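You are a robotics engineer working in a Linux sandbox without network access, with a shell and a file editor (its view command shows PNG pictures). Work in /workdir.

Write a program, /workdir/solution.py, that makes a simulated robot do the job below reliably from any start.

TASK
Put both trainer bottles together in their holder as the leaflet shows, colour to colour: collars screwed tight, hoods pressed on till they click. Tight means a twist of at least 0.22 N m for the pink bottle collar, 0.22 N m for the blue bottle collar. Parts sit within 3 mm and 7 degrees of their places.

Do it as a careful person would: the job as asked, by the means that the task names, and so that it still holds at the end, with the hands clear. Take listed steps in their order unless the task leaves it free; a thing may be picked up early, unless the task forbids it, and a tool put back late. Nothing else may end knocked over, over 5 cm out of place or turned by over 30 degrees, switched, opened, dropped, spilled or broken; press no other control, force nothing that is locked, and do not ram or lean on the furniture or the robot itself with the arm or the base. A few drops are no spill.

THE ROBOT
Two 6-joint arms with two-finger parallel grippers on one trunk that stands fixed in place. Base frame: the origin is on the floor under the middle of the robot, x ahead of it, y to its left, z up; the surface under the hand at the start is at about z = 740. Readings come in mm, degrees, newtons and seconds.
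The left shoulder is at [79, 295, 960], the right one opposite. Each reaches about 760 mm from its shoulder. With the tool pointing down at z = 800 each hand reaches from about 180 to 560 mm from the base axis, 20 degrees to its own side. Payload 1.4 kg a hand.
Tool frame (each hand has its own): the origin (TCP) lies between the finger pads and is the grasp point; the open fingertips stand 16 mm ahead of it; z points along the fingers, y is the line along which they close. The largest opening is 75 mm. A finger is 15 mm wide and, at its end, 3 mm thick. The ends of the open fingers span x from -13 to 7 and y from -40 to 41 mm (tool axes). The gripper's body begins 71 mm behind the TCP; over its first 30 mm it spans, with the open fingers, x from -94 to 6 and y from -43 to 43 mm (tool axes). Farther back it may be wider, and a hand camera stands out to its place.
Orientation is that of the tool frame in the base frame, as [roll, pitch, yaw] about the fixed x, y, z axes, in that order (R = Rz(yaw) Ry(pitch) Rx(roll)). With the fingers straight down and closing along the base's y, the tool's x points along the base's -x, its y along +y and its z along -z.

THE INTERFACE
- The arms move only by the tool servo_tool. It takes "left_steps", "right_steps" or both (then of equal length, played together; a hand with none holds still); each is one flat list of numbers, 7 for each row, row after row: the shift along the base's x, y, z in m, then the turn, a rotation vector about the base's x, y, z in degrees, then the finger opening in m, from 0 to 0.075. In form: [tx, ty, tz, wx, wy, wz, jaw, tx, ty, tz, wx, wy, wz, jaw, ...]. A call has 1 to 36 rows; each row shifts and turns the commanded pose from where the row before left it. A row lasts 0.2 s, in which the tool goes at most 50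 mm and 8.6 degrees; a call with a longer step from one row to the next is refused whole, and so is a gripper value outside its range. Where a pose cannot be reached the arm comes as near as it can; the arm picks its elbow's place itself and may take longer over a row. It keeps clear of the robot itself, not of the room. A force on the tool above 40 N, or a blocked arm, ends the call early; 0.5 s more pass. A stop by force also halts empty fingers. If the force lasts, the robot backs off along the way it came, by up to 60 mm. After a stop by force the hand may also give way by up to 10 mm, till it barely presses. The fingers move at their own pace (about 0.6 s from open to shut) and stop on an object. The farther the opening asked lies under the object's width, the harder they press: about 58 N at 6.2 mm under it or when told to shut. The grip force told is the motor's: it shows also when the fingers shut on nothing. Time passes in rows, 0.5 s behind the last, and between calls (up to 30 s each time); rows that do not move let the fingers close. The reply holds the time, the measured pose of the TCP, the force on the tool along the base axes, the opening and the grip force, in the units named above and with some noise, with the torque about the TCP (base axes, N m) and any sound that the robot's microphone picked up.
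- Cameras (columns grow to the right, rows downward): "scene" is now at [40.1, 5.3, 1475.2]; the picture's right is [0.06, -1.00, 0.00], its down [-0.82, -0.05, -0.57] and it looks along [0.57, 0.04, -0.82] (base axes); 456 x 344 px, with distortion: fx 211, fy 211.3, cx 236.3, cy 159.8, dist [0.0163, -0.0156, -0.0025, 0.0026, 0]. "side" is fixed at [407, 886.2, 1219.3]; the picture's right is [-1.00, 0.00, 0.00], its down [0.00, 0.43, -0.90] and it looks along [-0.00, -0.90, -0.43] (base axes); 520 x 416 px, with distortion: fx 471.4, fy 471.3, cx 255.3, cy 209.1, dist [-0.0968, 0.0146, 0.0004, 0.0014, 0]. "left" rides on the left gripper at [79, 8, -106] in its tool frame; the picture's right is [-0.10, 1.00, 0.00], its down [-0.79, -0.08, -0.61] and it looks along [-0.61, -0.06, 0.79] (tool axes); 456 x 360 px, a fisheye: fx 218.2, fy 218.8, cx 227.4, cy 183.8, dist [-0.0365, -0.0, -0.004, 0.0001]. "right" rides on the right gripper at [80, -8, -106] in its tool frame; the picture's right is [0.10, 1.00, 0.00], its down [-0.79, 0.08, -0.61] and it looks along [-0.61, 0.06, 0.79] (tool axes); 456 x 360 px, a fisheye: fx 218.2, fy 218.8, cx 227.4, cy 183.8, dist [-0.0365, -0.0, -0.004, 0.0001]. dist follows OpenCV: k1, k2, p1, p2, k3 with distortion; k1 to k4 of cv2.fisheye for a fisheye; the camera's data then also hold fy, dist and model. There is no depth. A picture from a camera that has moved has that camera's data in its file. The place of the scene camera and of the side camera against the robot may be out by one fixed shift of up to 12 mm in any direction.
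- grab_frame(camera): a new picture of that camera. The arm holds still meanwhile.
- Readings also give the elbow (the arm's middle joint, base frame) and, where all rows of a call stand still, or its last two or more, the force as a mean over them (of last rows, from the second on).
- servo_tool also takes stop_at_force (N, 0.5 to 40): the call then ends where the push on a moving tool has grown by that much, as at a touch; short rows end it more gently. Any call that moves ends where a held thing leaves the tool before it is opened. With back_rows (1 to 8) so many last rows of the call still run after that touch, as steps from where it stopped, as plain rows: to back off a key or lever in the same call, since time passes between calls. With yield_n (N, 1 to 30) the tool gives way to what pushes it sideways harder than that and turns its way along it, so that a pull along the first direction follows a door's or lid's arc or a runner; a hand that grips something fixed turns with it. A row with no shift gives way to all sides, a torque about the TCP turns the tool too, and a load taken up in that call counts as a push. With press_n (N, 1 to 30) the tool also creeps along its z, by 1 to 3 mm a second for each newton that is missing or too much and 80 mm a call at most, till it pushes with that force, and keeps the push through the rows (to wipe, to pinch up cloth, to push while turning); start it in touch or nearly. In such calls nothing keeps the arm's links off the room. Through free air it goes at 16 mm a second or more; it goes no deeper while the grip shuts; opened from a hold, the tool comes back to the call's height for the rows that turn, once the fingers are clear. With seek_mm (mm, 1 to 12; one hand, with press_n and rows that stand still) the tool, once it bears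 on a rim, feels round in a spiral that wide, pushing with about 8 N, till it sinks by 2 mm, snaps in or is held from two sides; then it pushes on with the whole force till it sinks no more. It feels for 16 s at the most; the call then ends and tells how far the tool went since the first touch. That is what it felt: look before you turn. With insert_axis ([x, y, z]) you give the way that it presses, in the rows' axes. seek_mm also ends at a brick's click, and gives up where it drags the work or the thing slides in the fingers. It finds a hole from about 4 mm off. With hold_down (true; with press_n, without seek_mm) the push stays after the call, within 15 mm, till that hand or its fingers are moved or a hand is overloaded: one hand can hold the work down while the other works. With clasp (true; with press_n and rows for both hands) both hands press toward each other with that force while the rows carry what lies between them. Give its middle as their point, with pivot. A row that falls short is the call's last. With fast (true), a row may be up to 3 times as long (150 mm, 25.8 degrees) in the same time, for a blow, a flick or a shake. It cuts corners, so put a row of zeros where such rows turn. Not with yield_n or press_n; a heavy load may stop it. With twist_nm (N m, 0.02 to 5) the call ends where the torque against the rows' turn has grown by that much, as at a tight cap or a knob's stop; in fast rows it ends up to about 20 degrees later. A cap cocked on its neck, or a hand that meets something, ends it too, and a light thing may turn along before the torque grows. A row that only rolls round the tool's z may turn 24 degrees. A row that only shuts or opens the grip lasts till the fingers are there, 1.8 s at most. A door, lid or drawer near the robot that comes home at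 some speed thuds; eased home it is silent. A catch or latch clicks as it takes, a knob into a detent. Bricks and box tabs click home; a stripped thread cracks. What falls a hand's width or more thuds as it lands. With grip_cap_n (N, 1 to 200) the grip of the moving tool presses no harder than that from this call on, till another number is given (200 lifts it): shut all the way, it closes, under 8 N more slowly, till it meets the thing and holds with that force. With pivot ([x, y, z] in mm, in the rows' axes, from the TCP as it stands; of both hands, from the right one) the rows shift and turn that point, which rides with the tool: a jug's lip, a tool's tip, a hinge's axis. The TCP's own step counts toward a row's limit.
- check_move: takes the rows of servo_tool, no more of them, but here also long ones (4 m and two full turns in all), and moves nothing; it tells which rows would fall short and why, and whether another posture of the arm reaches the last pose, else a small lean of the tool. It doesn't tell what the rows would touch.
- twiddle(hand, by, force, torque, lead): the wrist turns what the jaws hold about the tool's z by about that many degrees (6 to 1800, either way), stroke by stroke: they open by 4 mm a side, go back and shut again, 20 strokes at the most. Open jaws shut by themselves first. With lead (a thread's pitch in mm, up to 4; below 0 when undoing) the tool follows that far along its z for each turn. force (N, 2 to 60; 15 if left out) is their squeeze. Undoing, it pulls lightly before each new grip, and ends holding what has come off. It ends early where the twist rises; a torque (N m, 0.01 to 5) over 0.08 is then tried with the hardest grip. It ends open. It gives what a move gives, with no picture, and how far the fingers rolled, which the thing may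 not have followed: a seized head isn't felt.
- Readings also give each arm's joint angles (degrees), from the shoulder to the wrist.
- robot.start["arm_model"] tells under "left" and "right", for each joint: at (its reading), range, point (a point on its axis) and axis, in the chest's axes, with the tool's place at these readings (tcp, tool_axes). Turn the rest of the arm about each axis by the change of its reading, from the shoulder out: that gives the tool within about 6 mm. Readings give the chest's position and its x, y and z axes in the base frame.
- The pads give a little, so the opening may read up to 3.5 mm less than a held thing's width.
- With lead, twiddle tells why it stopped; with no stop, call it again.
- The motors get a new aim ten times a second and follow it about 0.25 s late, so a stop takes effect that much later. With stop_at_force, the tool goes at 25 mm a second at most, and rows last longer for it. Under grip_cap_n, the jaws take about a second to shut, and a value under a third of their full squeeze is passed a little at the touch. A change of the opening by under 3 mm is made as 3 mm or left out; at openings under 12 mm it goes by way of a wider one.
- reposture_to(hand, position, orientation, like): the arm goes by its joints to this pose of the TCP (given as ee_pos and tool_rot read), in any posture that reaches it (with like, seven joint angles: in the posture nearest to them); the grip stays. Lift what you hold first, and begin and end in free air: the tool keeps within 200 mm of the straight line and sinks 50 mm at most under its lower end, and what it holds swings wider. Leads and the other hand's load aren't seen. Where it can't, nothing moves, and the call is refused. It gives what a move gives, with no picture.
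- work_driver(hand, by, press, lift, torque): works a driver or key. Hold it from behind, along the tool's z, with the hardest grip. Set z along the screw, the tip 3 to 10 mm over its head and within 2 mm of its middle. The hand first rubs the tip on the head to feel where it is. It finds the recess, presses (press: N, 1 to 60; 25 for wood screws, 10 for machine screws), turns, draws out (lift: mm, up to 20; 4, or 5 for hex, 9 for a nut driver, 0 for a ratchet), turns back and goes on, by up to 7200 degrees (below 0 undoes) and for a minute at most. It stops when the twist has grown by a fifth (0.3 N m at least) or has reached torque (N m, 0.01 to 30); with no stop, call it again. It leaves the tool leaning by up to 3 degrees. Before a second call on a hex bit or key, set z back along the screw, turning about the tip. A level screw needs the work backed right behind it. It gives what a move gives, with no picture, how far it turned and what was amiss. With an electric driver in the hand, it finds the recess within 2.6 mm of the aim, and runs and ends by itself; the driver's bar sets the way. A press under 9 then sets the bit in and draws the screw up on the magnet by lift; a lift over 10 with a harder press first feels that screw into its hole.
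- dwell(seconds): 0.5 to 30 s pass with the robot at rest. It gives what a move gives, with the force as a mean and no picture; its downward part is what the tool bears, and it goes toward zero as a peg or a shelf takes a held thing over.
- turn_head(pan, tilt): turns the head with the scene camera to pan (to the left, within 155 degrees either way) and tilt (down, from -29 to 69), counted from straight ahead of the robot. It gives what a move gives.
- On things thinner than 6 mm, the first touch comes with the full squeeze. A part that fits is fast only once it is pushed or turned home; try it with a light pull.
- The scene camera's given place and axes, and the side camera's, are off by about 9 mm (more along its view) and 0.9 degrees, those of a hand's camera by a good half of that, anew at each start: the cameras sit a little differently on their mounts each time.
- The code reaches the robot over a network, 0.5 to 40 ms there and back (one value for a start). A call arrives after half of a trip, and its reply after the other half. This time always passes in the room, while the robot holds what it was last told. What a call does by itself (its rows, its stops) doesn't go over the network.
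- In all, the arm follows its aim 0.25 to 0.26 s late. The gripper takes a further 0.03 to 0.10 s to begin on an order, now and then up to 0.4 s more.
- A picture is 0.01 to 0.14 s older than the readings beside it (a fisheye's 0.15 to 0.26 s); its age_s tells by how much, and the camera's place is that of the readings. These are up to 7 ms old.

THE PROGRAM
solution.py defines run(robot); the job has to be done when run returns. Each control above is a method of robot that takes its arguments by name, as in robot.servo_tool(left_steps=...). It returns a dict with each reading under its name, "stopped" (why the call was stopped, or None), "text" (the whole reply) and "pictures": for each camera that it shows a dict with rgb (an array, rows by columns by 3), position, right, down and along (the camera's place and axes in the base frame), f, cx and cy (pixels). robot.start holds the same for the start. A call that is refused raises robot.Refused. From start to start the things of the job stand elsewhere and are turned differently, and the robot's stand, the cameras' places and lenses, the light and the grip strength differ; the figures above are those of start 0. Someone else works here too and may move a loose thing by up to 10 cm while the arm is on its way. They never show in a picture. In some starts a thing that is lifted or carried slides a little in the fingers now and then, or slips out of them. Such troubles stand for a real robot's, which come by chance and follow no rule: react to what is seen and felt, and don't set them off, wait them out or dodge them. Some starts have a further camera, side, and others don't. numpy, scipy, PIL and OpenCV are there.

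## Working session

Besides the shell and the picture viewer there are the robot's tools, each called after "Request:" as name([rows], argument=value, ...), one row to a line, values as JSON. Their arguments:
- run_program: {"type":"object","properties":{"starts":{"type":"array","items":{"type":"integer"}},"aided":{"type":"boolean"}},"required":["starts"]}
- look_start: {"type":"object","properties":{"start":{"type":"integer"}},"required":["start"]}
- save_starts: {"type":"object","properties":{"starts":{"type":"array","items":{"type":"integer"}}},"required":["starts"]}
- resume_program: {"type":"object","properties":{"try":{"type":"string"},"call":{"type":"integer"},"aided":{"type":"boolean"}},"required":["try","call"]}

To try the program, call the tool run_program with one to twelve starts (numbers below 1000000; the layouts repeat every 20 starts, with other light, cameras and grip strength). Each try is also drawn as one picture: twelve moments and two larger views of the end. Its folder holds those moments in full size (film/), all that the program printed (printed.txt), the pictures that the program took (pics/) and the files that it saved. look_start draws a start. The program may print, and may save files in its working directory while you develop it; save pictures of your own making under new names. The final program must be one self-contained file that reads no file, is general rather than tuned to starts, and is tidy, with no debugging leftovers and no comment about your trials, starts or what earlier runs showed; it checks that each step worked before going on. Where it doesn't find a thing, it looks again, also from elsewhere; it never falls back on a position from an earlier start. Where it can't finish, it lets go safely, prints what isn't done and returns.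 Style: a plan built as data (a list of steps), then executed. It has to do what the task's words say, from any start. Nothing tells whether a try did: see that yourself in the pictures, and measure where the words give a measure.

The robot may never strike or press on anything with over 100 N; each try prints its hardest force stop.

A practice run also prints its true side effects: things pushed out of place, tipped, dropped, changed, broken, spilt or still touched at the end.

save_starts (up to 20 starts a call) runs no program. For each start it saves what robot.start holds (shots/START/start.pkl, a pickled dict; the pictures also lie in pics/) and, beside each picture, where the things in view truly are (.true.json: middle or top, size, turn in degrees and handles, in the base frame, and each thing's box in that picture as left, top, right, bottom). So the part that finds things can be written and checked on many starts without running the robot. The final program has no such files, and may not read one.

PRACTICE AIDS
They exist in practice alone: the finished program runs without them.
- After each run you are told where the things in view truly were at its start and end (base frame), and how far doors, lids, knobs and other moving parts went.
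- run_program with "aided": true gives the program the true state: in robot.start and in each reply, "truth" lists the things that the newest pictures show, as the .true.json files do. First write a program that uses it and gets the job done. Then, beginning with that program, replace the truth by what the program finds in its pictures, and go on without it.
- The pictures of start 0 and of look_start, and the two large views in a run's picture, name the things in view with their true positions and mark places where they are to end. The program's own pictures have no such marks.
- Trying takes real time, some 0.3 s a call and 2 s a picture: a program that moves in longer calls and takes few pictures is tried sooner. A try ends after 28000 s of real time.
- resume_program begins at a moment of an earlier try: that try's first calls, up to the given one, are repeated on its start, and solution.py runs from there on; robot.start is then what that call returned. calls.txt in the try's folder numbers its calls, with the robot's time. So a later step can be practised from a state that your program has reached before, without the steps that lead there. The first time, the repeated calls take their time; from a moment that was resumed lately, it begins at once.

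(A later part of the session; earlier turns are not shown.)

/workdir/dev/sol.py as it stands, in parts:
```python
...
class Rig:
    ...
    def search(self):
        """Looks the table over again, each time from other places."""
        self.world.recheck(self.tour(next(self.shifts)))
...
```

```bash
cd /workdir; cat > t_sd.py <<'EOF'
import sys,re,glob
for d in sorted(glob.glob(f'runs/{sys.argv[1]}_*')):
    try: L=open(d+'/out.txt').read().split('\n')
    except: continue
    out=[];prev=None;step='';tw=''
    for l in L:
        if l.startswith('====='): step=l.split()[1]; out.append('\n  '+' '.join(l.split()[1:3])) if step=='screw_down' else 0
        m=re.search(r'twisted (\d+).*F (\[.*?\])',l)
        if m: tw=m.group(2).replace(' ','')
        b=re.search(r' bo \[(.*?)\] y(-?\d+)',l); c=re.search(r' co \[(.*?)\] y(-?\d+)',l); w=re.search(r' we \[(.*?)\]',l)
        if l.startswith('     T') and b and c:
            cur=int(b.group(2)),int(c.group(2)),c.group(1).split()[-1]
            if prev and step=='screw_down' and cur!=prev: out.append(f"{(prev[1]-cur[1])%360}/{(prev[0]-cur[0]+20)%360-20}@{cur[2][1:3]}"+(tw if '-f' in sys.argv else ''))
            prev=cur
    print(d,' '.join(out))
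EOF
python3 t_sd.py 015 -f; python3 t_sd.py 013
```

```text
runs/015_start72 
runs/015_start73 
  screw_down blue 149/3@62[0.1,-0.4,9.8] 150/3@61[-0.8,-1.2,10.1] 149/2@59[-1.0,-1.3,12.7] 150/2@58[-1.8,-0.5,9.9] 148/12@57[-2.7,1.0,9.9] 149/84@57[0.1,-1.6,7.2] 150/145@57[0.3,-2.1,8.8]
runs/015_start74 
  screw_down pink 149/5@61[0.7,-1.8,7.6] 150/5@60[-0.7,1.4,5.3] 149/4@59[-1.5,1.4,6.6] 148/3@58[-0.7,-0.9,9.5] 149/15@57[-1.9,1.5,6.0] 149/109@57[-0.1,-0.7,8.1]
runs/015_start75 
  screw_down blue 149/145@63[2.2,-1.9,2.3] 150/95@62[2.4,-2.4,2.6] 149/85@62[1.3,-2.0,3.3] 151/67@61[1.6,-2.1,2.6] 150/27@60[-0.6,0.7,4.2] 150/50@59[-0.9,0.7,3.8] 150/4@58[0.6,-0.3,10.1] 151/66@58[0.5,-0.7,4.4] 149/98@57[1.1,-2.1,5.4]
runs/015_start76 
  screw_down pink 150/11@61[-2.5,0.9,4.2] 148/3@60[-3.1,0.9,4.7] 150/3@59[-2.7,1.9,4.8] 148/4@58[-3.5,1.6,6.0] 148/40@57[-2.9,1.4,5.1] 149/109@57[-3.5,1.3,3.7]
runs/015_start77 
  screw_down blue 149/61@62[0.2,1.3,5.2] 149/76@62[-0.5,0.2,1.5] 149/103@61[-2.8,-1.1,0.7] 150/105@61[1.7,1.5,3.8] 149/143@61[-3.2,-0.7,0.6] 149/144@61[-0.5,-0.2,0.6] 149/149@61[1.0,1.0,0.5] 150/142@61[-1.2,-0.4,0.5] 150/150@61[1.3,2.3,1.1] 
  screw_down blue 147/146@61[-0.9,-0.9,-1.2] 149/149@61[-1.0,1.1,-1.2] 149/149@61[0.7,0.5,-0.7] 149/149@61[-0.6,0.8,-1.0] 149/149@61[2.1,1.5,-0.2] 149/149@61[-3.1,-2.8,-1.5] 149/149@61[-0.7,0.0,-0.7] 149/149@61[1.8,1.7,-0.8] 149/149@61[2.1,1.6,-0.5] 
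  screw_down blue 149/149@61[-0.8,0.4,-1.6] 149/149@61[-0.8,0.5,-2.9] 148/149@61[1.3,1.0,-0.6] 150/149@61[1.8,1.4,-1.3] 149/149@61[0.5,0.4,-1.5] 148/148@61[-0.2,0.4,0.6] 149/149@61[2.5,2.4,-0.7]
runs/015_start78 
  screw_down pink 151/5@62[-3.2,-0.8,3.5] 151/5@60[0.6,0.1,4.7] 151/3@59[-3.8,-2.0,5.9] 150/3@58[-3.1,-0.4,8.0] 151/28@57[-3.4,-1.6,4.1] 150/76@57[-3.2,-0.5,7.1] 151/149@57[-2.4,-0.2,4.8]
runs/015_start79 
  screw_down blue 150/39@62[1.9,1.6,5.1] 149/2@61[2.0,1.1,8.0] 149/3@60[2.1,0.9,8.1] 149/2@58[0.7,-1.6,7.7] 149/61@58[0.6,-0.2,9.4] 148/98@58[0.6,-0.9,8.1] 148/148@58[1.6,-1.4,13.3]
runs/015_start80 
  screw_down pink 149/7@61[-2.7,0.3,3.4] 150/2@60[-3.4,0.7,4.4] 149/63@59[-4.0,0.8,1.9] 150/4@58[-2.9,0.5,3.9] 149/68@58[-3.4,1.8,2.6] 149/93@57[-3.3,2.0,2.9] 150/144@57[-2.9,1.1,3.3]
runs/015_start81 
  screw_down blue 119/2@62[-4.4,-3.2,2.8] 120/2@61[0.5,-0.1,4.2] 119/55@60[-3.2,-3.7,1.0] 120/57@60[-1.3,-1.4,1.8] 120/10@59[-2.7,-3.8,1.4] 120/56@58[-3.2,-3.6,0.6] 120/43@58[-3.2,-3.5,2.9] 120/103@58[-3.0,-2.6,2.5]
runs/015_start82 
  screw_down pink 140/92@63[1.4,3.2,3.3] 139/80@63[-2.6,-3.4,2.7] 140/110@63[-1.2,-1.1,2.3] 139/53@62[-0.8,0.1,2.7] 
  screw_down pink 139/61@61[-2.7,-3.2,3.7] 
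  screw_down pink
runs/015_start83 
runs/013_start60 
runs/013_start61 
runs/013_start62 
  screw_down pink 140/84@63 140/51@62 141/85@62 
  screw_down pink 141/42@61 140/89@60 140/92@60 140/92@60 141/59@59 141/92@58 
  screw_down blue 140/2@62 140/3@61 140/17@60 139/2@59 142/24@58 140/68@58
runs/013_start63 
runs/013_start64 
runs/013_start65 
runs/013_start66 
runs/013_start67 
runs/013_start68 
runs/013_start69 
runs/013_start70 
runs/013_start71 
```

```bash
cd /workdir; for s in 74 75 76 80; do echo "== $s"; sed -n '/===== fit .* hood/,/===== tighten/p' runs/015_start$s/out.txt | grep -v "^      \|TEXT" | tail -n +10 | cut -c1-200 | sed 's/look \([0-9]*\) \(.\).*| held/look \1 \2 held/; s/stopped in row.*//'; done
```

```text
== 74
  look 343 l held hood 0.92 in [ 4.8  0.3 21.5] lean 0.5 off [-0.3  0.6 43.6] true [0. 0.] z[906.0, 950.0] t1
  look 344 r held hood 0.95 in [ 4.3  0.3 22. ] lean 0.5 off [ 0.2  0.1 43.1] true [0. 0.] z[906.0, 950.0] t1
  look 346 l held hood 0.87 in [ 4.4  0.3 22. ] lean 0.2 off [ 1.5  0.2 19.8] true [1. 0.] z[882.0, 927.0] t1
  look 347 r held hood 0.96 in [ 4.2  0.3 22.2] lean 0.1 off [ 1.7 -0.1 19.6] true [1. 0.] z[882.0, 927.0] t1
  look 349 l held hood 0.86 in [ 4.3  0.3 22.2] lean 0.1 off [-0.2  0.7 10.6] true [-1.  0.] z[873.0, 918.0] t0
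  look 350 r held hood 1.00 in [ 4.2  0.3 22.2] lean 0.2 off [-0.1  0.6 10.5] true [-1.  0.] z[873.0, 917.0] t0
   STOP 351 
   STOP 352 
   sunk to 886.6 n353 z 888.0 lag [ 0.1 -2.2 -0.2] [-0.9 -0.7 -0.2] F [-0.5, 0.1, 3.0] T [0.02, 0.04, -0.06] w 52.9 g 9.4
  look 354 l held hood 0.84 in [ 5.4  0.2 21.9] lean 0.4 off [-0.8  1.5  1.7] true [-1.  0.] z[865.0, 909.0] t0
  look 355 r held hood 0.93 in [ 4.4  0.1 22.9] lean 0.2 off [-0.1  0.4  0.8] true [-1.  0.] z[865.0, 909.0] t0
   press n356 z 888.0 lag [-0.  -2.3 -0.1] [-0.9 -0.7 -0.2] F [0.8, -1.6, 4.6] T [0.07, 0.05, -0.03] w 52.5 g 32.8
   fingers left 0 36 n356 z 888.0 lag [-0.  -2.3 -0.1] [-0.9 -0.7 -0.2] F [0.8, -1.6, 4.6] T [0.07, 0.05, -0.03] w 52.5 g 32.8
   press n357 z 887.8 lag [-0.4 -1.4 -1.9] [-0.3 -0.6 -0.1] F [1.8, -1.3, 5.7] T [0.12, 0.07, -0.01] w 52.5 g 32.8
   press n358 z 887.2 lag [-1.   0.1 -3.3] [-0.3 -0.6  0. ] F [-1.1, 1.7, 10.1] T [0.03, -0.01, 0.0] w 52.5 g 32.7
   press n359 z 886.5 lag [-1.6  0.8 -4.6] [ 0.1 -0.3  0.1] F [0.5, -0.3, 11.9] T [0.09, 0.07, -0.01] w 52.5 g 33.0
   press n360 z 886.1 lag [-1.7  1.9 -6.2] [ 0.7  0.1 -0.1] F [1.0, -0.1, 15.8] T [0.1, 0.02, -0.06] w 52.5 g 32.7
   HEARD 361 snap
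   press n361 z 885.4 lag [-2.8  2.7 -7.5] [ 0.8  0.3 -0.2] F [0.6, 0.0, 19.8] T [0.0, 0.18, 0.01] w 52.5 g 32.3
   press n362 z 886.8 lag [-1.6  0.6 -1.4] [-0.2 -0.3 -0.2] F [0.7, -1.0, 6.7] T [-0.04, -0.03, -0.02] w 52.5 g 32.6
     T  we [306.8  -8.  754. ] y17 t0 bo [307.  -8. 804.] y-175 t0 co [307.  -8. 857.] y-170 t0 ho [307.  -8. 886.] y-85 t0
   fingers left 68.5 None n364 z 886.0 lag [-0.9 -0.5 -0.6] [-0.3 -0.4 -0.2] F [-1.3, -0.2, 0.8] T [0.01, 0.0, -0.02] w 68.5 g 0.0
  look 366 l pwe9 pbo5 pri9 pco9 pho10 bwe9 bbo8 bco9 
  look 367 r pwe10 pbo8 pri9 pco9 pho10 bwe9 bbo8 bri10 bte6 bco9 
     T  we [306.8  -8.  754. ] y17 t0 bo [306.  -8. 804.] y-175 t0 ri [306.  -8. 812.] y-162 t0 st [306.  -8. 823.] y-141 t0 te [306.  -8. 881.] y-122 t0 co [306.  -8. 857.] y-169 t0 ho [306.  -8. 886
#### state fit_pink_hood call 367 t=437.3
===== check pink hood call 367 t=437.3 cpu=44
  look 369 l pwe9 pbo6 pri9 pco9 pho10 bwe9 bbo8 bco8 
  look 370 r pwe7 pbo8 pri9 pco10 pho9 bri10 bte7 bco6 bho7 
  handles 17.6
     T  we [306.8  -8.  754. ] y17 t0 bo [306.  -8. 804.] y-175 t0 ri [306.  -8. 812.] y-162 t0 te [306.  -8. 881.] y-122 t0 co [306.  -8. 857.] y-169 t0
     T  we [306.8  -8.  754. ] y17 t0 bo [306.  -8. 804.] y-175 t0 ri [306.  -8. 812.] y-162 t0 st [306.  -8. 823.] y-141 t0 te [306.  -8. 881.] y-122 t0 co [306.  -8. 857.] y-169 t0 ho [306.  -8. 886
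#### state check_pink_hood call 372 t=440.5
===== tighten pink collar call 372 t=440.5 cpu=46
== 75
  look 410 r held hood 0.94 in [ 4.5 -0.2 22.1] lean 0.6 off [ 2.  -1.2 42.2] true [ 2. -1.] z[903.0, 950.0] t2
  look 411 l held hood 0.98 in [ 3.9 -0.1 22.5] lean 0.3 off [ 2.6 -0.6 41.7] true [ 2. -1.] z[903.0, 950.0] t2
  look 413 r held hood 0.97 in [ 4.  -0.1 22.5] lean 0.1 off [-1.  -2.5 20.6] true [-1. -3.] z[882.0, 929.0] t2
  look 414 l held hood 0.92 in [ 3.8 -0.  22.7] lean 0.4 off [-0.7 -2.1 20.4] true [-1. -3.] z[882.0, 929.0] t2
  look 416 r held hood 0.93 in [ 3.7 -0.  22.7] lean 0.2 off [-0.1  0.4 13.4] true [0. 1.] z[876.0, 921.0] t2
  look 417 l held hood 0.85 in [ 3.6  0.  22.8] lean 0.2 off [ 0.1  0.7 13.2] true [0. 1.] z[876.0, 921.0] t2
   STOP 419 
   sunk to 886.6 n419 z 888.1 lag [-1.3  3.5  0. ] [ 0.3 -0.6  0.2] F [1.2, 0.0, 2.5] T [-0.03, 0.05, 0.02] w 52.0 g 10.3
  look 420 l held hood 0.94 in [ 3.4  0.1 23.3] lean 0.2 off [ 0.8 -0.4  1. ] true [-1.  0.] z[864.0, 909.0] t1
  look 421 r held hood 0.95 in [ 3.2  0.  22.9] lean 0.2 off [0.2 0.1 1.6] true [-1.  0.] z[864.0, 909.0] t1
   press n422 z 888.4 lag [-1.4  3.5 -0.2] [ 0.3 -0.6  0.2] F [-0.2, -1.1, 1.2] T [-0.01, 0.01, -0.01] w 51.6 g 30.8
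   fingers right 0 36 n422 z 888.4 lag [-1.4  3.5 -0.2] [ 0.3 -0.6  0.2] F [-0.2, -1.1, 1.2] T [-0.01, 0.01, -0.01] w 51.6 g 30.8
   press n423 z 887.9 lag [-2.4  3.  -1.8] [ 0.1 -0.4  0.4] F [-2.4, -3.0, 3.0] T [0.0, 0.05, 0.0] w 51.6 g 30.5
   press n424 z 887.2 lag [-2.6  2.5 -3.3] [-0.3 -0.1  0.3] F [2.8, 2.3, 10.1] T [-0.06, 0.05, 0.01] w 51.6 g 30.5
   press n425 z 886.8 lag [-3.2  0.9 -5.1] [-0.4 -0.   0.2] F [-0.3, -0.5, 7.7] T [-0.04, 0.03, 0.0] w 51.6 g 30.5
   press n426 z 886.0 lag [-4.5  0.7 -6.4] [-0.7  0.2  0.4] F [0.7, 0.4, 15.3] T [-0.03, 0.02, 0.02] w 51.6 g 30.5
   HEARD 427 snap
   press n427 z 885.2 lag [-4.7 -0.2 -7.8] [-0.9  0.5  0.3] F [-1.1, 0.2, 15.8] T [-0.14, 0.09, 0.02] w 51.6 g 30.4
   press n428 z 886.7 lag [-2.4  1.3 -1.5] [-0.3 -0.2  0.4] F [-1.9, -1.1, 4.5] T [-0.02, -0.05, 0.01] w 51.6 g 30.1
     T  we [337.2  -6.7 754. ] y-175 t0 bo [338.  -7. 804.] y-41 t1 co [338.  -7. 857.] y-168 t0 ho [338.  -8. 886.] y-30 t1
   fingers right 68.5 None n430 z 887.0 lag [-2.3  0.8 -1.8] [-0.4 -0.2  0.4] F [0.0, -0.1, 1.1] T [-0.05, 0.01, 0.02] w 68.8 g 0.1
  look 432 l pwe10 pbo9 pte10 pco10 bwe9 bbo8 bri9 bco7 bho10 
  look 433 r pwe9 pbo7 pte10 pco8 bwe7 bbo5 bri8 bco9 bho9 
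     T  we [337.2  -6.7 754. ] y-175 t0 bo [338.  -7. 804.] y-41 t0 ri [338.  -7. 812.] y4 t0 st [338.  -7. 824.] y-18 t0 te [338.  -7. 881.] y-41 t0 co [338.  -7. 857.] y-168 t0 ho [338.  -7. 886.] y
#### state fit_blue_hood call 433 t=515.3
===== check blue hood call 433 t=515.3 cpu=47
  look 435 l pwe10 pbo10 pte10 pco10 bwe9 bbo8 bri9 bco7 bho10 
  look 436 r bwe9 bbo9 bri8 bco9 bho10 
  handles 3.8
     T  we [337.2  -6.7 754. ] y-175 t0 bo [338.  -7. 804.] y-41 t0 ri [338.  -7. 812.] y4 t0 te [338.  -7. 881.] y-41 t0 co [338.  -7. 857.] y-168 t0
     T  we [337.2  -6.7 754. ] y-175 t0 bo [338.  -7. 804.] y-41 t0 ri [338.  -7. 812.] y4 t0 st [338.  -7. 824.] y-18 t0 te [338.  -7. 881.] y-41 t0 co [338.  -7. 857.] y-168 t0 ho [338.  -7. 886.] y
#### state check_blue_hood call 438 t=520.0
===== tighten blue collar call 438 t=520.0 cpu=48
== 76
  look 359 l held hood 0.99 in [ 5.7  0.  22.3] lean 0.6 off [-0.8 -0.2 44.6] true [0. 0.] z[906.0, 952.0] t1
  look 360 r held hood 0.96 in [ 5.3  0.  22.8] lean 0.9 off [-0.2 -0.6 44.2] true [0. 0.] z[906.0, 952.0] t1
  look 362 l held hood 0.90 in [ 5.4  0.  22.8] lean 0.3 off [ 0.6 -0.1 18.8] true [1. 0.] z[881.0, 926.0] t0
  look 363 r held hood 0.94 in [ 5.2 -0.  23. ] lean 0.4 off [ 0.9 -0.3 18.6] true [1. 0.] z[881.0, 926.0] t0
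  look 365 l held hood 0.98 in [ 5.2 -0.  23. ] lean 0.2 off [-0.9  0.1 10.9] true [0. 1.] z[874.0, 918.0] t0
  look 366 r held hood 0.91 in [ 5.  -0.  23.1] lean 0.3 off [-0.7 -0.1 10.8] true [0. 1.] z[874.0, 918.0] t0
   STOP 368 
   sunk to 887.0 n369 z 888.6 lag [ 0.7  0.7 -0.8] [ 0.2 -0.  -0.9] F [-0.9, 0.7, 2.5] T [-0.04, -0.01, 0.02] w 51.8 g 15.6
  look 370 l held hood 0.96 in [ 4.9  0.1 22.7] lean 1.5 off [-0.1 -0.3  2.2] true [0. 0.] z[865.0, 909.0] t0
  look 371 r held hood 0.95 in [ 4.4  0.1 23.3] lean 1.2 off [ 0.5 -0.7  1.7] true [0. 0.] z[865.0, 909.0] t0
   press n372 z 888.4 lag [ 0.4  0.6 -0.6] [ 0.2 -0.2 -0.9] F [0.0, -1.2, 4.1] T [-0.01, -0.04, 0.03] w 51.6 g 31.3
   fingers left 0 36 n372 z 888.4 lag [ 0.4  0.6 -0.6] [ 0.2 -0.2 -0.9] F [0.0, -1.2, 4.1] T [-0.01, -0.04, 0.03] w 51.6 g 31.3
   press n373 z 888.1 lag [-2.4  3.  -3.2] [ 0.7  0.8 -0.9] F [-1.8, 2.0, 4.6] T [-0.05, -0.06, 0.0] w 51.6 g 30.6
   press n374 z 887.5 lag [-5.4  4.1 -5.3] [ 1.3  1.5 -1. ] F [-1.1, 1.6, 11.3] T [-0.07, -0.13, -0.02] w 51.6 g 32.7
   press n375 z 886.7 lag [-7.9  6.  -7.3] [ 1.9  2.3 -0.8] F [-0.2, 0.8, 12.9] T [-0.1, -0.22, -0.03] w 51.6 g 31.3
   HEARD 376 snap
   press n376 z 885.8 lag [-10.3   8.4  -9.1] [ 2.4  3.1 -0.7] F [0.0, -0.2, 16.5] T [-0.16, -0.32, 0.06] w 51.6 g 31.5
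   press n377 z 887.7 lag [-0.1  1.2 -1.7] [ 0.4  0.2 -0.1] F [0.7, -0.2, 5.9] T [-0.03, -0.09, -0.03] w 51.6 g 31.7
     T  we [419.1  58.6 754. ] y3 t0 bo [421.  58. 804.] y18 t1 co [421.  58. 857.] y-156 t1 ho [421.  58. 886.] y-134 t1
   fingers left 68.5 None n379 z 885.7 lag [1.6 0.2 0.1] [ 0.3 -0.1 -0.5] F [-1.5, 1.2, -0.3] T [0.02, -0.06, -0.02] w 68.6 g 0.0
  look 381 l pwe6 pbo8 pri9 pco10 pho10 bwe9 bbo7 bte10 bco9 bho8 
  look 382 r pwe9 pbo8 pri9 pco8 pho10 bwe10 bbo9 bco8 
     T  we [419.1  58.6 754. ] y3 t0 bo [420.  59. 804.] y18 t0 ri [420.  59. 812.] y-175 t0 st [420.  59. 824.] y-140 t0 te [420.  59. 881.] y-128 t0 co [420.  59. 857.] y-156 t0 ho [420.  59. 886.] 
#### state fit_pink_hood call 382 t=441.1
===== check pink hood call 382 t=441.1 cpu=44
  look 384 l pwe7 pbo9 pri9 pco10 pho10 bwe9 bbo8 bte9 bco10 bho10 
  look 385 r pwe10 pbo8 pri8 pco9 pho9 bri7 bte9 bco7 bho3 
  handles 3.7
     T  we [419.1  58.6 754. ] y3 t0 bo [420.  59. 804.] y18 t0 ri [420.  59. 812.] y-175 t0 te [420.  59. 881.] y-128 t0 co [420.  59. 857.] y-156 t0
     T  we [419.1  58.6 754. ] y3 t0 bo [420.  59. 804.] y18 t0 ri [420.  59. 812.] y-175 t0 st [420.  59. 824.] y-140 t0 te [420.  59. 881.] y-128 t0 co [420.  59. 857.] y-156 t0 ho [420.  59. 886.] 
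#### state check_pink_hood call 387 t=443.9
===== tighten pink collar call 387 t=443.9 cpu=45
== 80
  look 419 l held hood 0.98 in [ 7.   0.2 21.4] lean 0.1 off [-1.3 -0.4 45. ] true [-1. -2.] z[908.0, 953.0] t1
  look 420 r held hood 0.97 in [ 6.7  0.2 21.7] lean 0.5 off [-0.8 -0.6 44.9] true [-1. -2.] z[908.0, 953.0] t1
  look 422 l held hood 0.81 in [ 6.7  0.2 21.7] lean 0.2 off [ 0.4 -0.8 19.3] true [ 1. -2.] z[882.0, 927.0] t1
  look 423 r held hood 0.94 in [ 6.6  0.2 21.8] lean 0.4 off [ 0.6 -0.9 19.2] true [ 1. -2.] z[882.0, 927.0] t1
  look 425 l held hood 0.95 in [ 6.6  0.2 21.7] lean 0.1 off [-1.   0.1 11.8] true [ 0. -1.] z[875.0, 919.0] t0
  look 426 r held hood 0.95 in [ 6.6  0.2 21.8] lean 0.1 off [-0.9  0.  11.7] true [ 0. -1.] z[875.0, 919.0] t0
   STOP 427 
   STOP 429 
   sunk to 886.8 n429 z 888.4 lag [ 3.   1.4 -1.3] [-0.2  0.3  0.3] F [0.3, 0.6, 1.0] T [0.01, -0.01, 0.0] w 52.8 g 15.3
  look 430 l held hood 0.84 in [ 6.4  0.3 21.3] lean 1.4 off [-0.1  0.6  2. ] true [-1.  0.] z[865.0, 909.0] t0
  look 431 r held hood 0.91 in [ 6.   0.3 21.7] lean 1.0 off [0.2 0.4 1.8] true [-1.  0.] z[865.0, 909.0] t0
   press n432 z 888.5 lag [ 2.9  1.4 -1.5] [-0.2  0.3  0.3] F [-0.1, -0.5, 0.8] T [0.03, 0.01, -0.02] w 52.6 g 33.7
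   fingers left 0 36 n432 z 888.5 lag [ 2.9  1.4 -1.5] [-0.2  0.3  0.3] F [-0.1, -0.5, 0.8] T [0.03, 0.01, -0.02] w 52.6 g 33.7
   press n433 z 887.8 lag [-1.2  2.  -3.9] [0.  1.5 0.3] F [1.4, -1.0, 4.0] T [-0.02, -0.05, 0.01] w 52.6 g 34.5
   press n434 z 887.2 lag [-5.3  3.4 -6.4] [0.2 2.4 0.2] F [-2.2, 0.6, 4.0] T [-0.04, -0.13, 0.03] w 52.6 g 33.9
   press n435 z 886.6 lag [-8.9  4.5 -8.9] [0.5 3.6 0.2] F [1.7, -0.1, 8.4] T [-0.02, -0.08, 0.02] w 52.6 g 34.1
   press n436 z 885.6 lag [-12.6   5.7 -11.1] [0.9 4.7 0.3] F [0.9, 0.6, 15.0] T [-0.06, -0.16, 0.0] w 52.6 g 33.6
   press n437 z 884.7 lag [-16.6   6.8 -13.3] [1.3 5.7 0.2] F [-1.2, 0.9, 18.8] T [-0.04, -0.17, 0.02] w 52.6 g 33.7
   HEARD 438 snap
   press n438 z 883.4 lag [-20.3   8.2 -15.1] [1.7 6.5 0.3] F [0.3, 0.1, 20.1] T [-0.1, -0.32, 0.01] w 52.6 g 33.8
   press n439 z 886.6 lag [-1.2  2.2 -3.2] [0.3 1.5 0.2] F [1.4, -0.2, 6.0] T [-0.01, 0.04, 0.0] w 52.6 g 34.0
     T  we [472.  133.4 754. ] y-82 t0 bo [472. 133. 804.] y49 t0 co [472. 133. 857.] y179 t0 ho [472. 133. 886.] y-113 t0
   fingers left 68.5 None n441 z 885.2 lag [ 1.1  1.6 -1.8] [0.2 1.  0.2] F [1.1, 1.2, 0.8] T [-0.02, -0.05, -0.01] w 68.6 g 0.1
  look 443 l pwe9 pbo8 pri9 pco8 pho9 bwe9 bbo8 bco10 
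  look 444 r pwe10 pbo8 pri9 pco10 pho10 bwe10 bbo8 
     T  we [472.  133.4 754. ] y-82 t0 bo [473. 133. 804.] y49 t0 ri [472. 133. 812.] y-81 t0 st [473. 133. 824.] y-132 t0 te [473. 133. 881.] y-129 t0 co [473. 133. 857.] y179 t0 ho [473. 133. 886.] 
#### state fit_pink_hood call 444 t=523.0
===== check pink hood call 444 t=523.0 cpu=46
  look 446 l pwe10 pbo8 pri9 pco7 pho9 bwe9 bbo8 bco10 
  look 447 r pwe9 pbo10 pri9 pho10 bwe10 bbo8 bri10 bte10 
  handles 98.8
     T  we [472.  133.4 754. ] y-82 t0 bo [473. 133. 804.] y49 t0 ri [472. 133. 812.] y-81 t0 te [473. 133. 881.] y-129 t0 co [473. 133. 857.] y179 t0
     T  we [472.  133.4 754. ] y-82 t0 bo [473. 133. 804.] y49 t0 ri [472. 133. 812.] y-81 t0 st [473. 133. 824.] y-132 t0 te [473. 133. 881.] y-129 t0 co [473. 133. 857.] y179 t0 ho [473. 133. 886.] 
#### state check_pink_hood call 449 t=526.0
===== tighten pink collar call 449 t=526.0 cpu=48
```

```bash
cd /workdir; cat > t_wr.py <<'EOF'
import sys,re,glob
for d in sorted(glob.glob(f'runs/{sys.argv[1]}*')):
    try: L=open(d+'/out.txt').read().split('\n')
    except: continue
    def yw(l):
        b=re.search(r' bo \[(.*?)\] y(-?\d+)',l); c=re.search(r' co \[(.*?)\] y(-?\d+)',l); t=re.search(r' te \[(.*?)\] y(-?\d+)',l); r=re.search(r' ri \[(.*?)\] y(-?\d+)',l)
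        return f"rel{(int(c.group(2))-int(b.group(2)))%360} bo{b.group(2)} z{c.group(1).split()[-1][1:3]}" if b and c else '?'
    for i,l in enumerate(L):
        if l.startswith('===== tighten'): print(d[-2:],l[:40])
        if l.startswith('  wring'):
            v=eval(l[l.index('['):l.rindex(']')+1]); print('   ',l.split()[1][0],yw(L[i-1]) if L[i-1].startswith('     T') else '','->',yw(L[i+1]),' '.join(f'{a*100:.0f}/{b*100:.0f}' for a,b in v),l.split()[-1])
EOF
python3 t_wr.py 015
```

```text
73 ===== tighten blue collar call 282 t=358
73 ===== tighten blue collar call 320 t=421
74 ===== tighten pink collar call 260 t=307
    l rel4 bo-83 z57 -> rel5 bo-85 z57 6/6 1/1 22/17 51/42 71/65 True
    l rel5 bo-84 z58 -> rel5 bo-85 z57 9/6 9/9 23/13 48/42 73/61 True
74 ===== tighten pink collar call 372 t=440
    l rel5 bo100 z57 -> rel5 bo100 z57 -4/-1 2/1 11/3 12/2 14/4 9/1 14/5 11/4 15/4 13/8 11/3 11/7 12/9 False
    l rel5 bo100 z57 -> rel5 bo100 z57 -2/-0 9/6 18/13 24/17 21/19 22/17 13/6 16/8 14/8 14/8 11/7 11/5 17/8 False
    l rel5 bo100 z58 -> rel5 bo100 z58 -3/3 4/-1 15/2 13/8 11/4 13/4 15/6 12/6 17/8 11/8 12/7 11/8 14/13 False
    l rel5 bo100 z58 -> rel5 bo100 z58 3/3 4/-1 10/8 15/9 13/9 14/6 12/2 12/5 11/10 14/10 13/11 18/7 12/7 False
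    l rel5 bo100 z58 -> rel5 bo100 z58 -3/-5 4/-1 6/2 10/7 15/7 10/7 15/4 13/9 9/7 17/8 8/7 8/7 9/7 False
    l rel5 bo100 z58 -> rel5 bo100 z58 -4/-2 -2/-1 20/12 29/22 29/28 24/20 14/9 8/6 14/8 14/6 14/9 11/9 12/7 False
    l rel5 bo100 z58 -> rel5 bo100 z58 -0/1 9/-1 8/3 11/5 12/5 5/4 16/8 11/8 15/6 13/10 11/4 14/8 9/8 False
    l rel5 bo100 z58 -> rel6 bo100 z58 2/4 4/-1 9/12 11/8 12/9 13/10 13/6 14/11 13/9 11/6 7/4 11/5 12/6 False
    l rel5 bo100 z58 -> rel6 bo100 z59 0/1 1/5 10/6 8/9 11/3 8/6 9/2 9/6 8/5 11/11 10/6 7/5 12/9 False
    l rel5 bo100 z58 -> rel6 bo100 z60 4/4 8/9 27/16 29/23 21/19 18/8 16/6 10/5 12/3 10/4 9/7 10/8 13/8 False
    l rel6 bo100 z59 -> rel6 bo100 z60 2/2 7/3 11/4 11/4 9/1 10/5 13/5 11/9 13/6 9/11 12/4 12/8 13/-2 False
    l rel6 bo100 z59 -> rel6 bo100 z60 1/2 9/4 9/9 8/7 6/4 10/5 12/9 11/6 8/5 12/3 15/8 15/4 12/3 False
75 ===== tighten blue collar call 327 t=388
    r rel237 bo18 z58 -> rel237 bo17 z57 -5/-10 -5/2 26/20 28/25 52/46 True
    r rel237 bo17 z57 -> rel233 bo14 z58 3/3 0/4 29/23 30/29 37/36 42/38 31/34 34/33 42/39 48/47 True
75 ===== tighten blue collar call 438 t=520
75 ===== tighten blue collar call 493 t=593
75 ===== tighten blue collar call 522 t=630
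76 ===== tighten pink collar call 275 t=315
    r rel186 bo99 z58 -> rel187 bo97 z58 6/0 -11/-13 15/9 41/35 70/68 True
    r rel187 bo98 z58 -> rel187 bo97 z58 9/8 6/3 22/18 48/44 True
76 ===== tighten pink collar call 387 t=443
76 ===== tighten pink collar call 428 t=499
    r rel187 bo-85 z58 -> rel186 bo-85 z57 4/0 6/-0 15/0 10/5 12/5 9/8 11/10 6/8 11/8 12/10 13/4 16/1 11/8 False
    r rel186 bo-85 z57 -> rel187 bo-86 z57 1/5 5/-0 9/9 11/11 13/8 7/10 12/11 12/5 12/10 14/7 12/9 12/8 15/7 False
    r rel187 bo-86 z57 -> rel187 bo-86 z57 3/1 5/-5 7/6 13/4 14/10 12/8 11/9 10/7 10/6 11/10 10/3 9/8 12/13 False
    r rel187 bo-86 z57 -> rel187 bo-86 z57 5/4 1/3 13/6 17/14 17/15 16/11 13/10 13/6 13/3 14/9 11/13 7/10 13/7 False
    r rel187 bo-86 z57 -> rel187 bo-86 z58 1/3 6/4 10/7 12/7 12/8 13/8 12/11 14/12 9/6 14/4 11/7 10/7 14/10 False
    r rel187 bo-86 z58 -> rel187 bo-86 z58 5/3 9/1 10/7 14/5 14/9 12/9 12/11 14/5 14/7 10/8 12/7 17/8 12/7 False
    r rel187 bo-86 z58 -> rel187 bo-86 z58 3/2 4/1 12/8 12/11 12/7 13/11 12/5 14/9 14/14 9/11 15/4 8/8 10/9 False
    r rel187 bo-86 z58 -> rel187 bo-86 z58 1/3 3/-3 20/4 20/16 20/18 19/14 13/9 9/12 15/7 12/12 13/5 10/14 13/8 False
    r rel187 bo-86 z58 -> rel187 bo-86 z58 -1/1 7/-3 14/7 14/7 10/6 7/5 12/8 12/9 18/11 10/7 16/6 14/6 12/10 False
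    r rel187 bo-86 z57 -> rel187 bo-86 z58 8/5 1/-5 11/6 13/8 15/6 15/10 10/12 15/10 13/8 11/8 12/8 14/7 8/6 False
78 ===== tighten pink collar call 327 t=381
78 ===== tighten pink collar call 367 t=435
78 ===== tighten pink collar call 422 t=515
79 ===== tighten blue collar call 273 t=329
80 ===== tighten pink collar call 282 t=326
80 ===== tighten pink collar call 336 t=398
    r rel130 bo-148 z58 -> rel130 bo-149 z58 3/6 23/23 39/25 46/46 True
    r rel131 bo-149 z57 -> rel129 bo-149 z58 1/-2 18/35 45/34 54/53 True
80 ===== tighten pink collar call 449 t=526
    r rel130 bo31 z58 -> rel129 bo31 z57 -1/5 4/5 9/11 10/6 11/5 12/6 11/7 13/8 9/11 14/9 13/2 9/7 11/2 False
    r rel129 bo31 z57 -> rel129 bo31 z57 1/4 8/9 11/10 11/10 10/3 13/8 9/10 12/6 10/7 14/6 7/8 10/4 11/8 False
    r rel129 bo31 z57 -> rel123 bo31 z57 -5/-2 6/10 11/5 10/8 9/9 8/3 9/4 13/8 8/12 11/8 10/9 13/11 16/17 False
    r rel123 bo31 z56 -> rel120 bo31 z56 -0/1 3/3 7/8 12/6 11/9 9/7 10/5 8/7 9/9 8/3 13/8 8/0 10/7 False
    r rel121 bo30 z57 -> rel119 bo31 z56 -6/-2 6/4 11/5 12/8 11/6 6/4 11/5 11/4 9/5 9/3 10/5 10/4 11/5 False
    r rel120 bo30 z57 -> rel119 bo30 z56 1/5 7/8 3/1 6/11 11/4 12/9 12/4 10/7 13/8 8/5 11/8 12/4 10/6 False
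    r rel118 bo30 z56 -> rel115 bo30 z56 -2/1 9/11 9/4 15/14 9/5 11/2 9/6 10/2 7/7 12/8 15/5 12/6 11/11 False
    r rel114 bo30 z56 -> rel102 bo30 z56 3/-4 5/3 11/6 12/8 13/8 12/10 15/9 14/10 12/9 11/5 13/7 16/8 12/9 False
81 ===== tighten blue collar call 449 t=489
81 ===== tighten blue collar call 473 t=515
81 ===== tighten blue collar call 517 t=573
```

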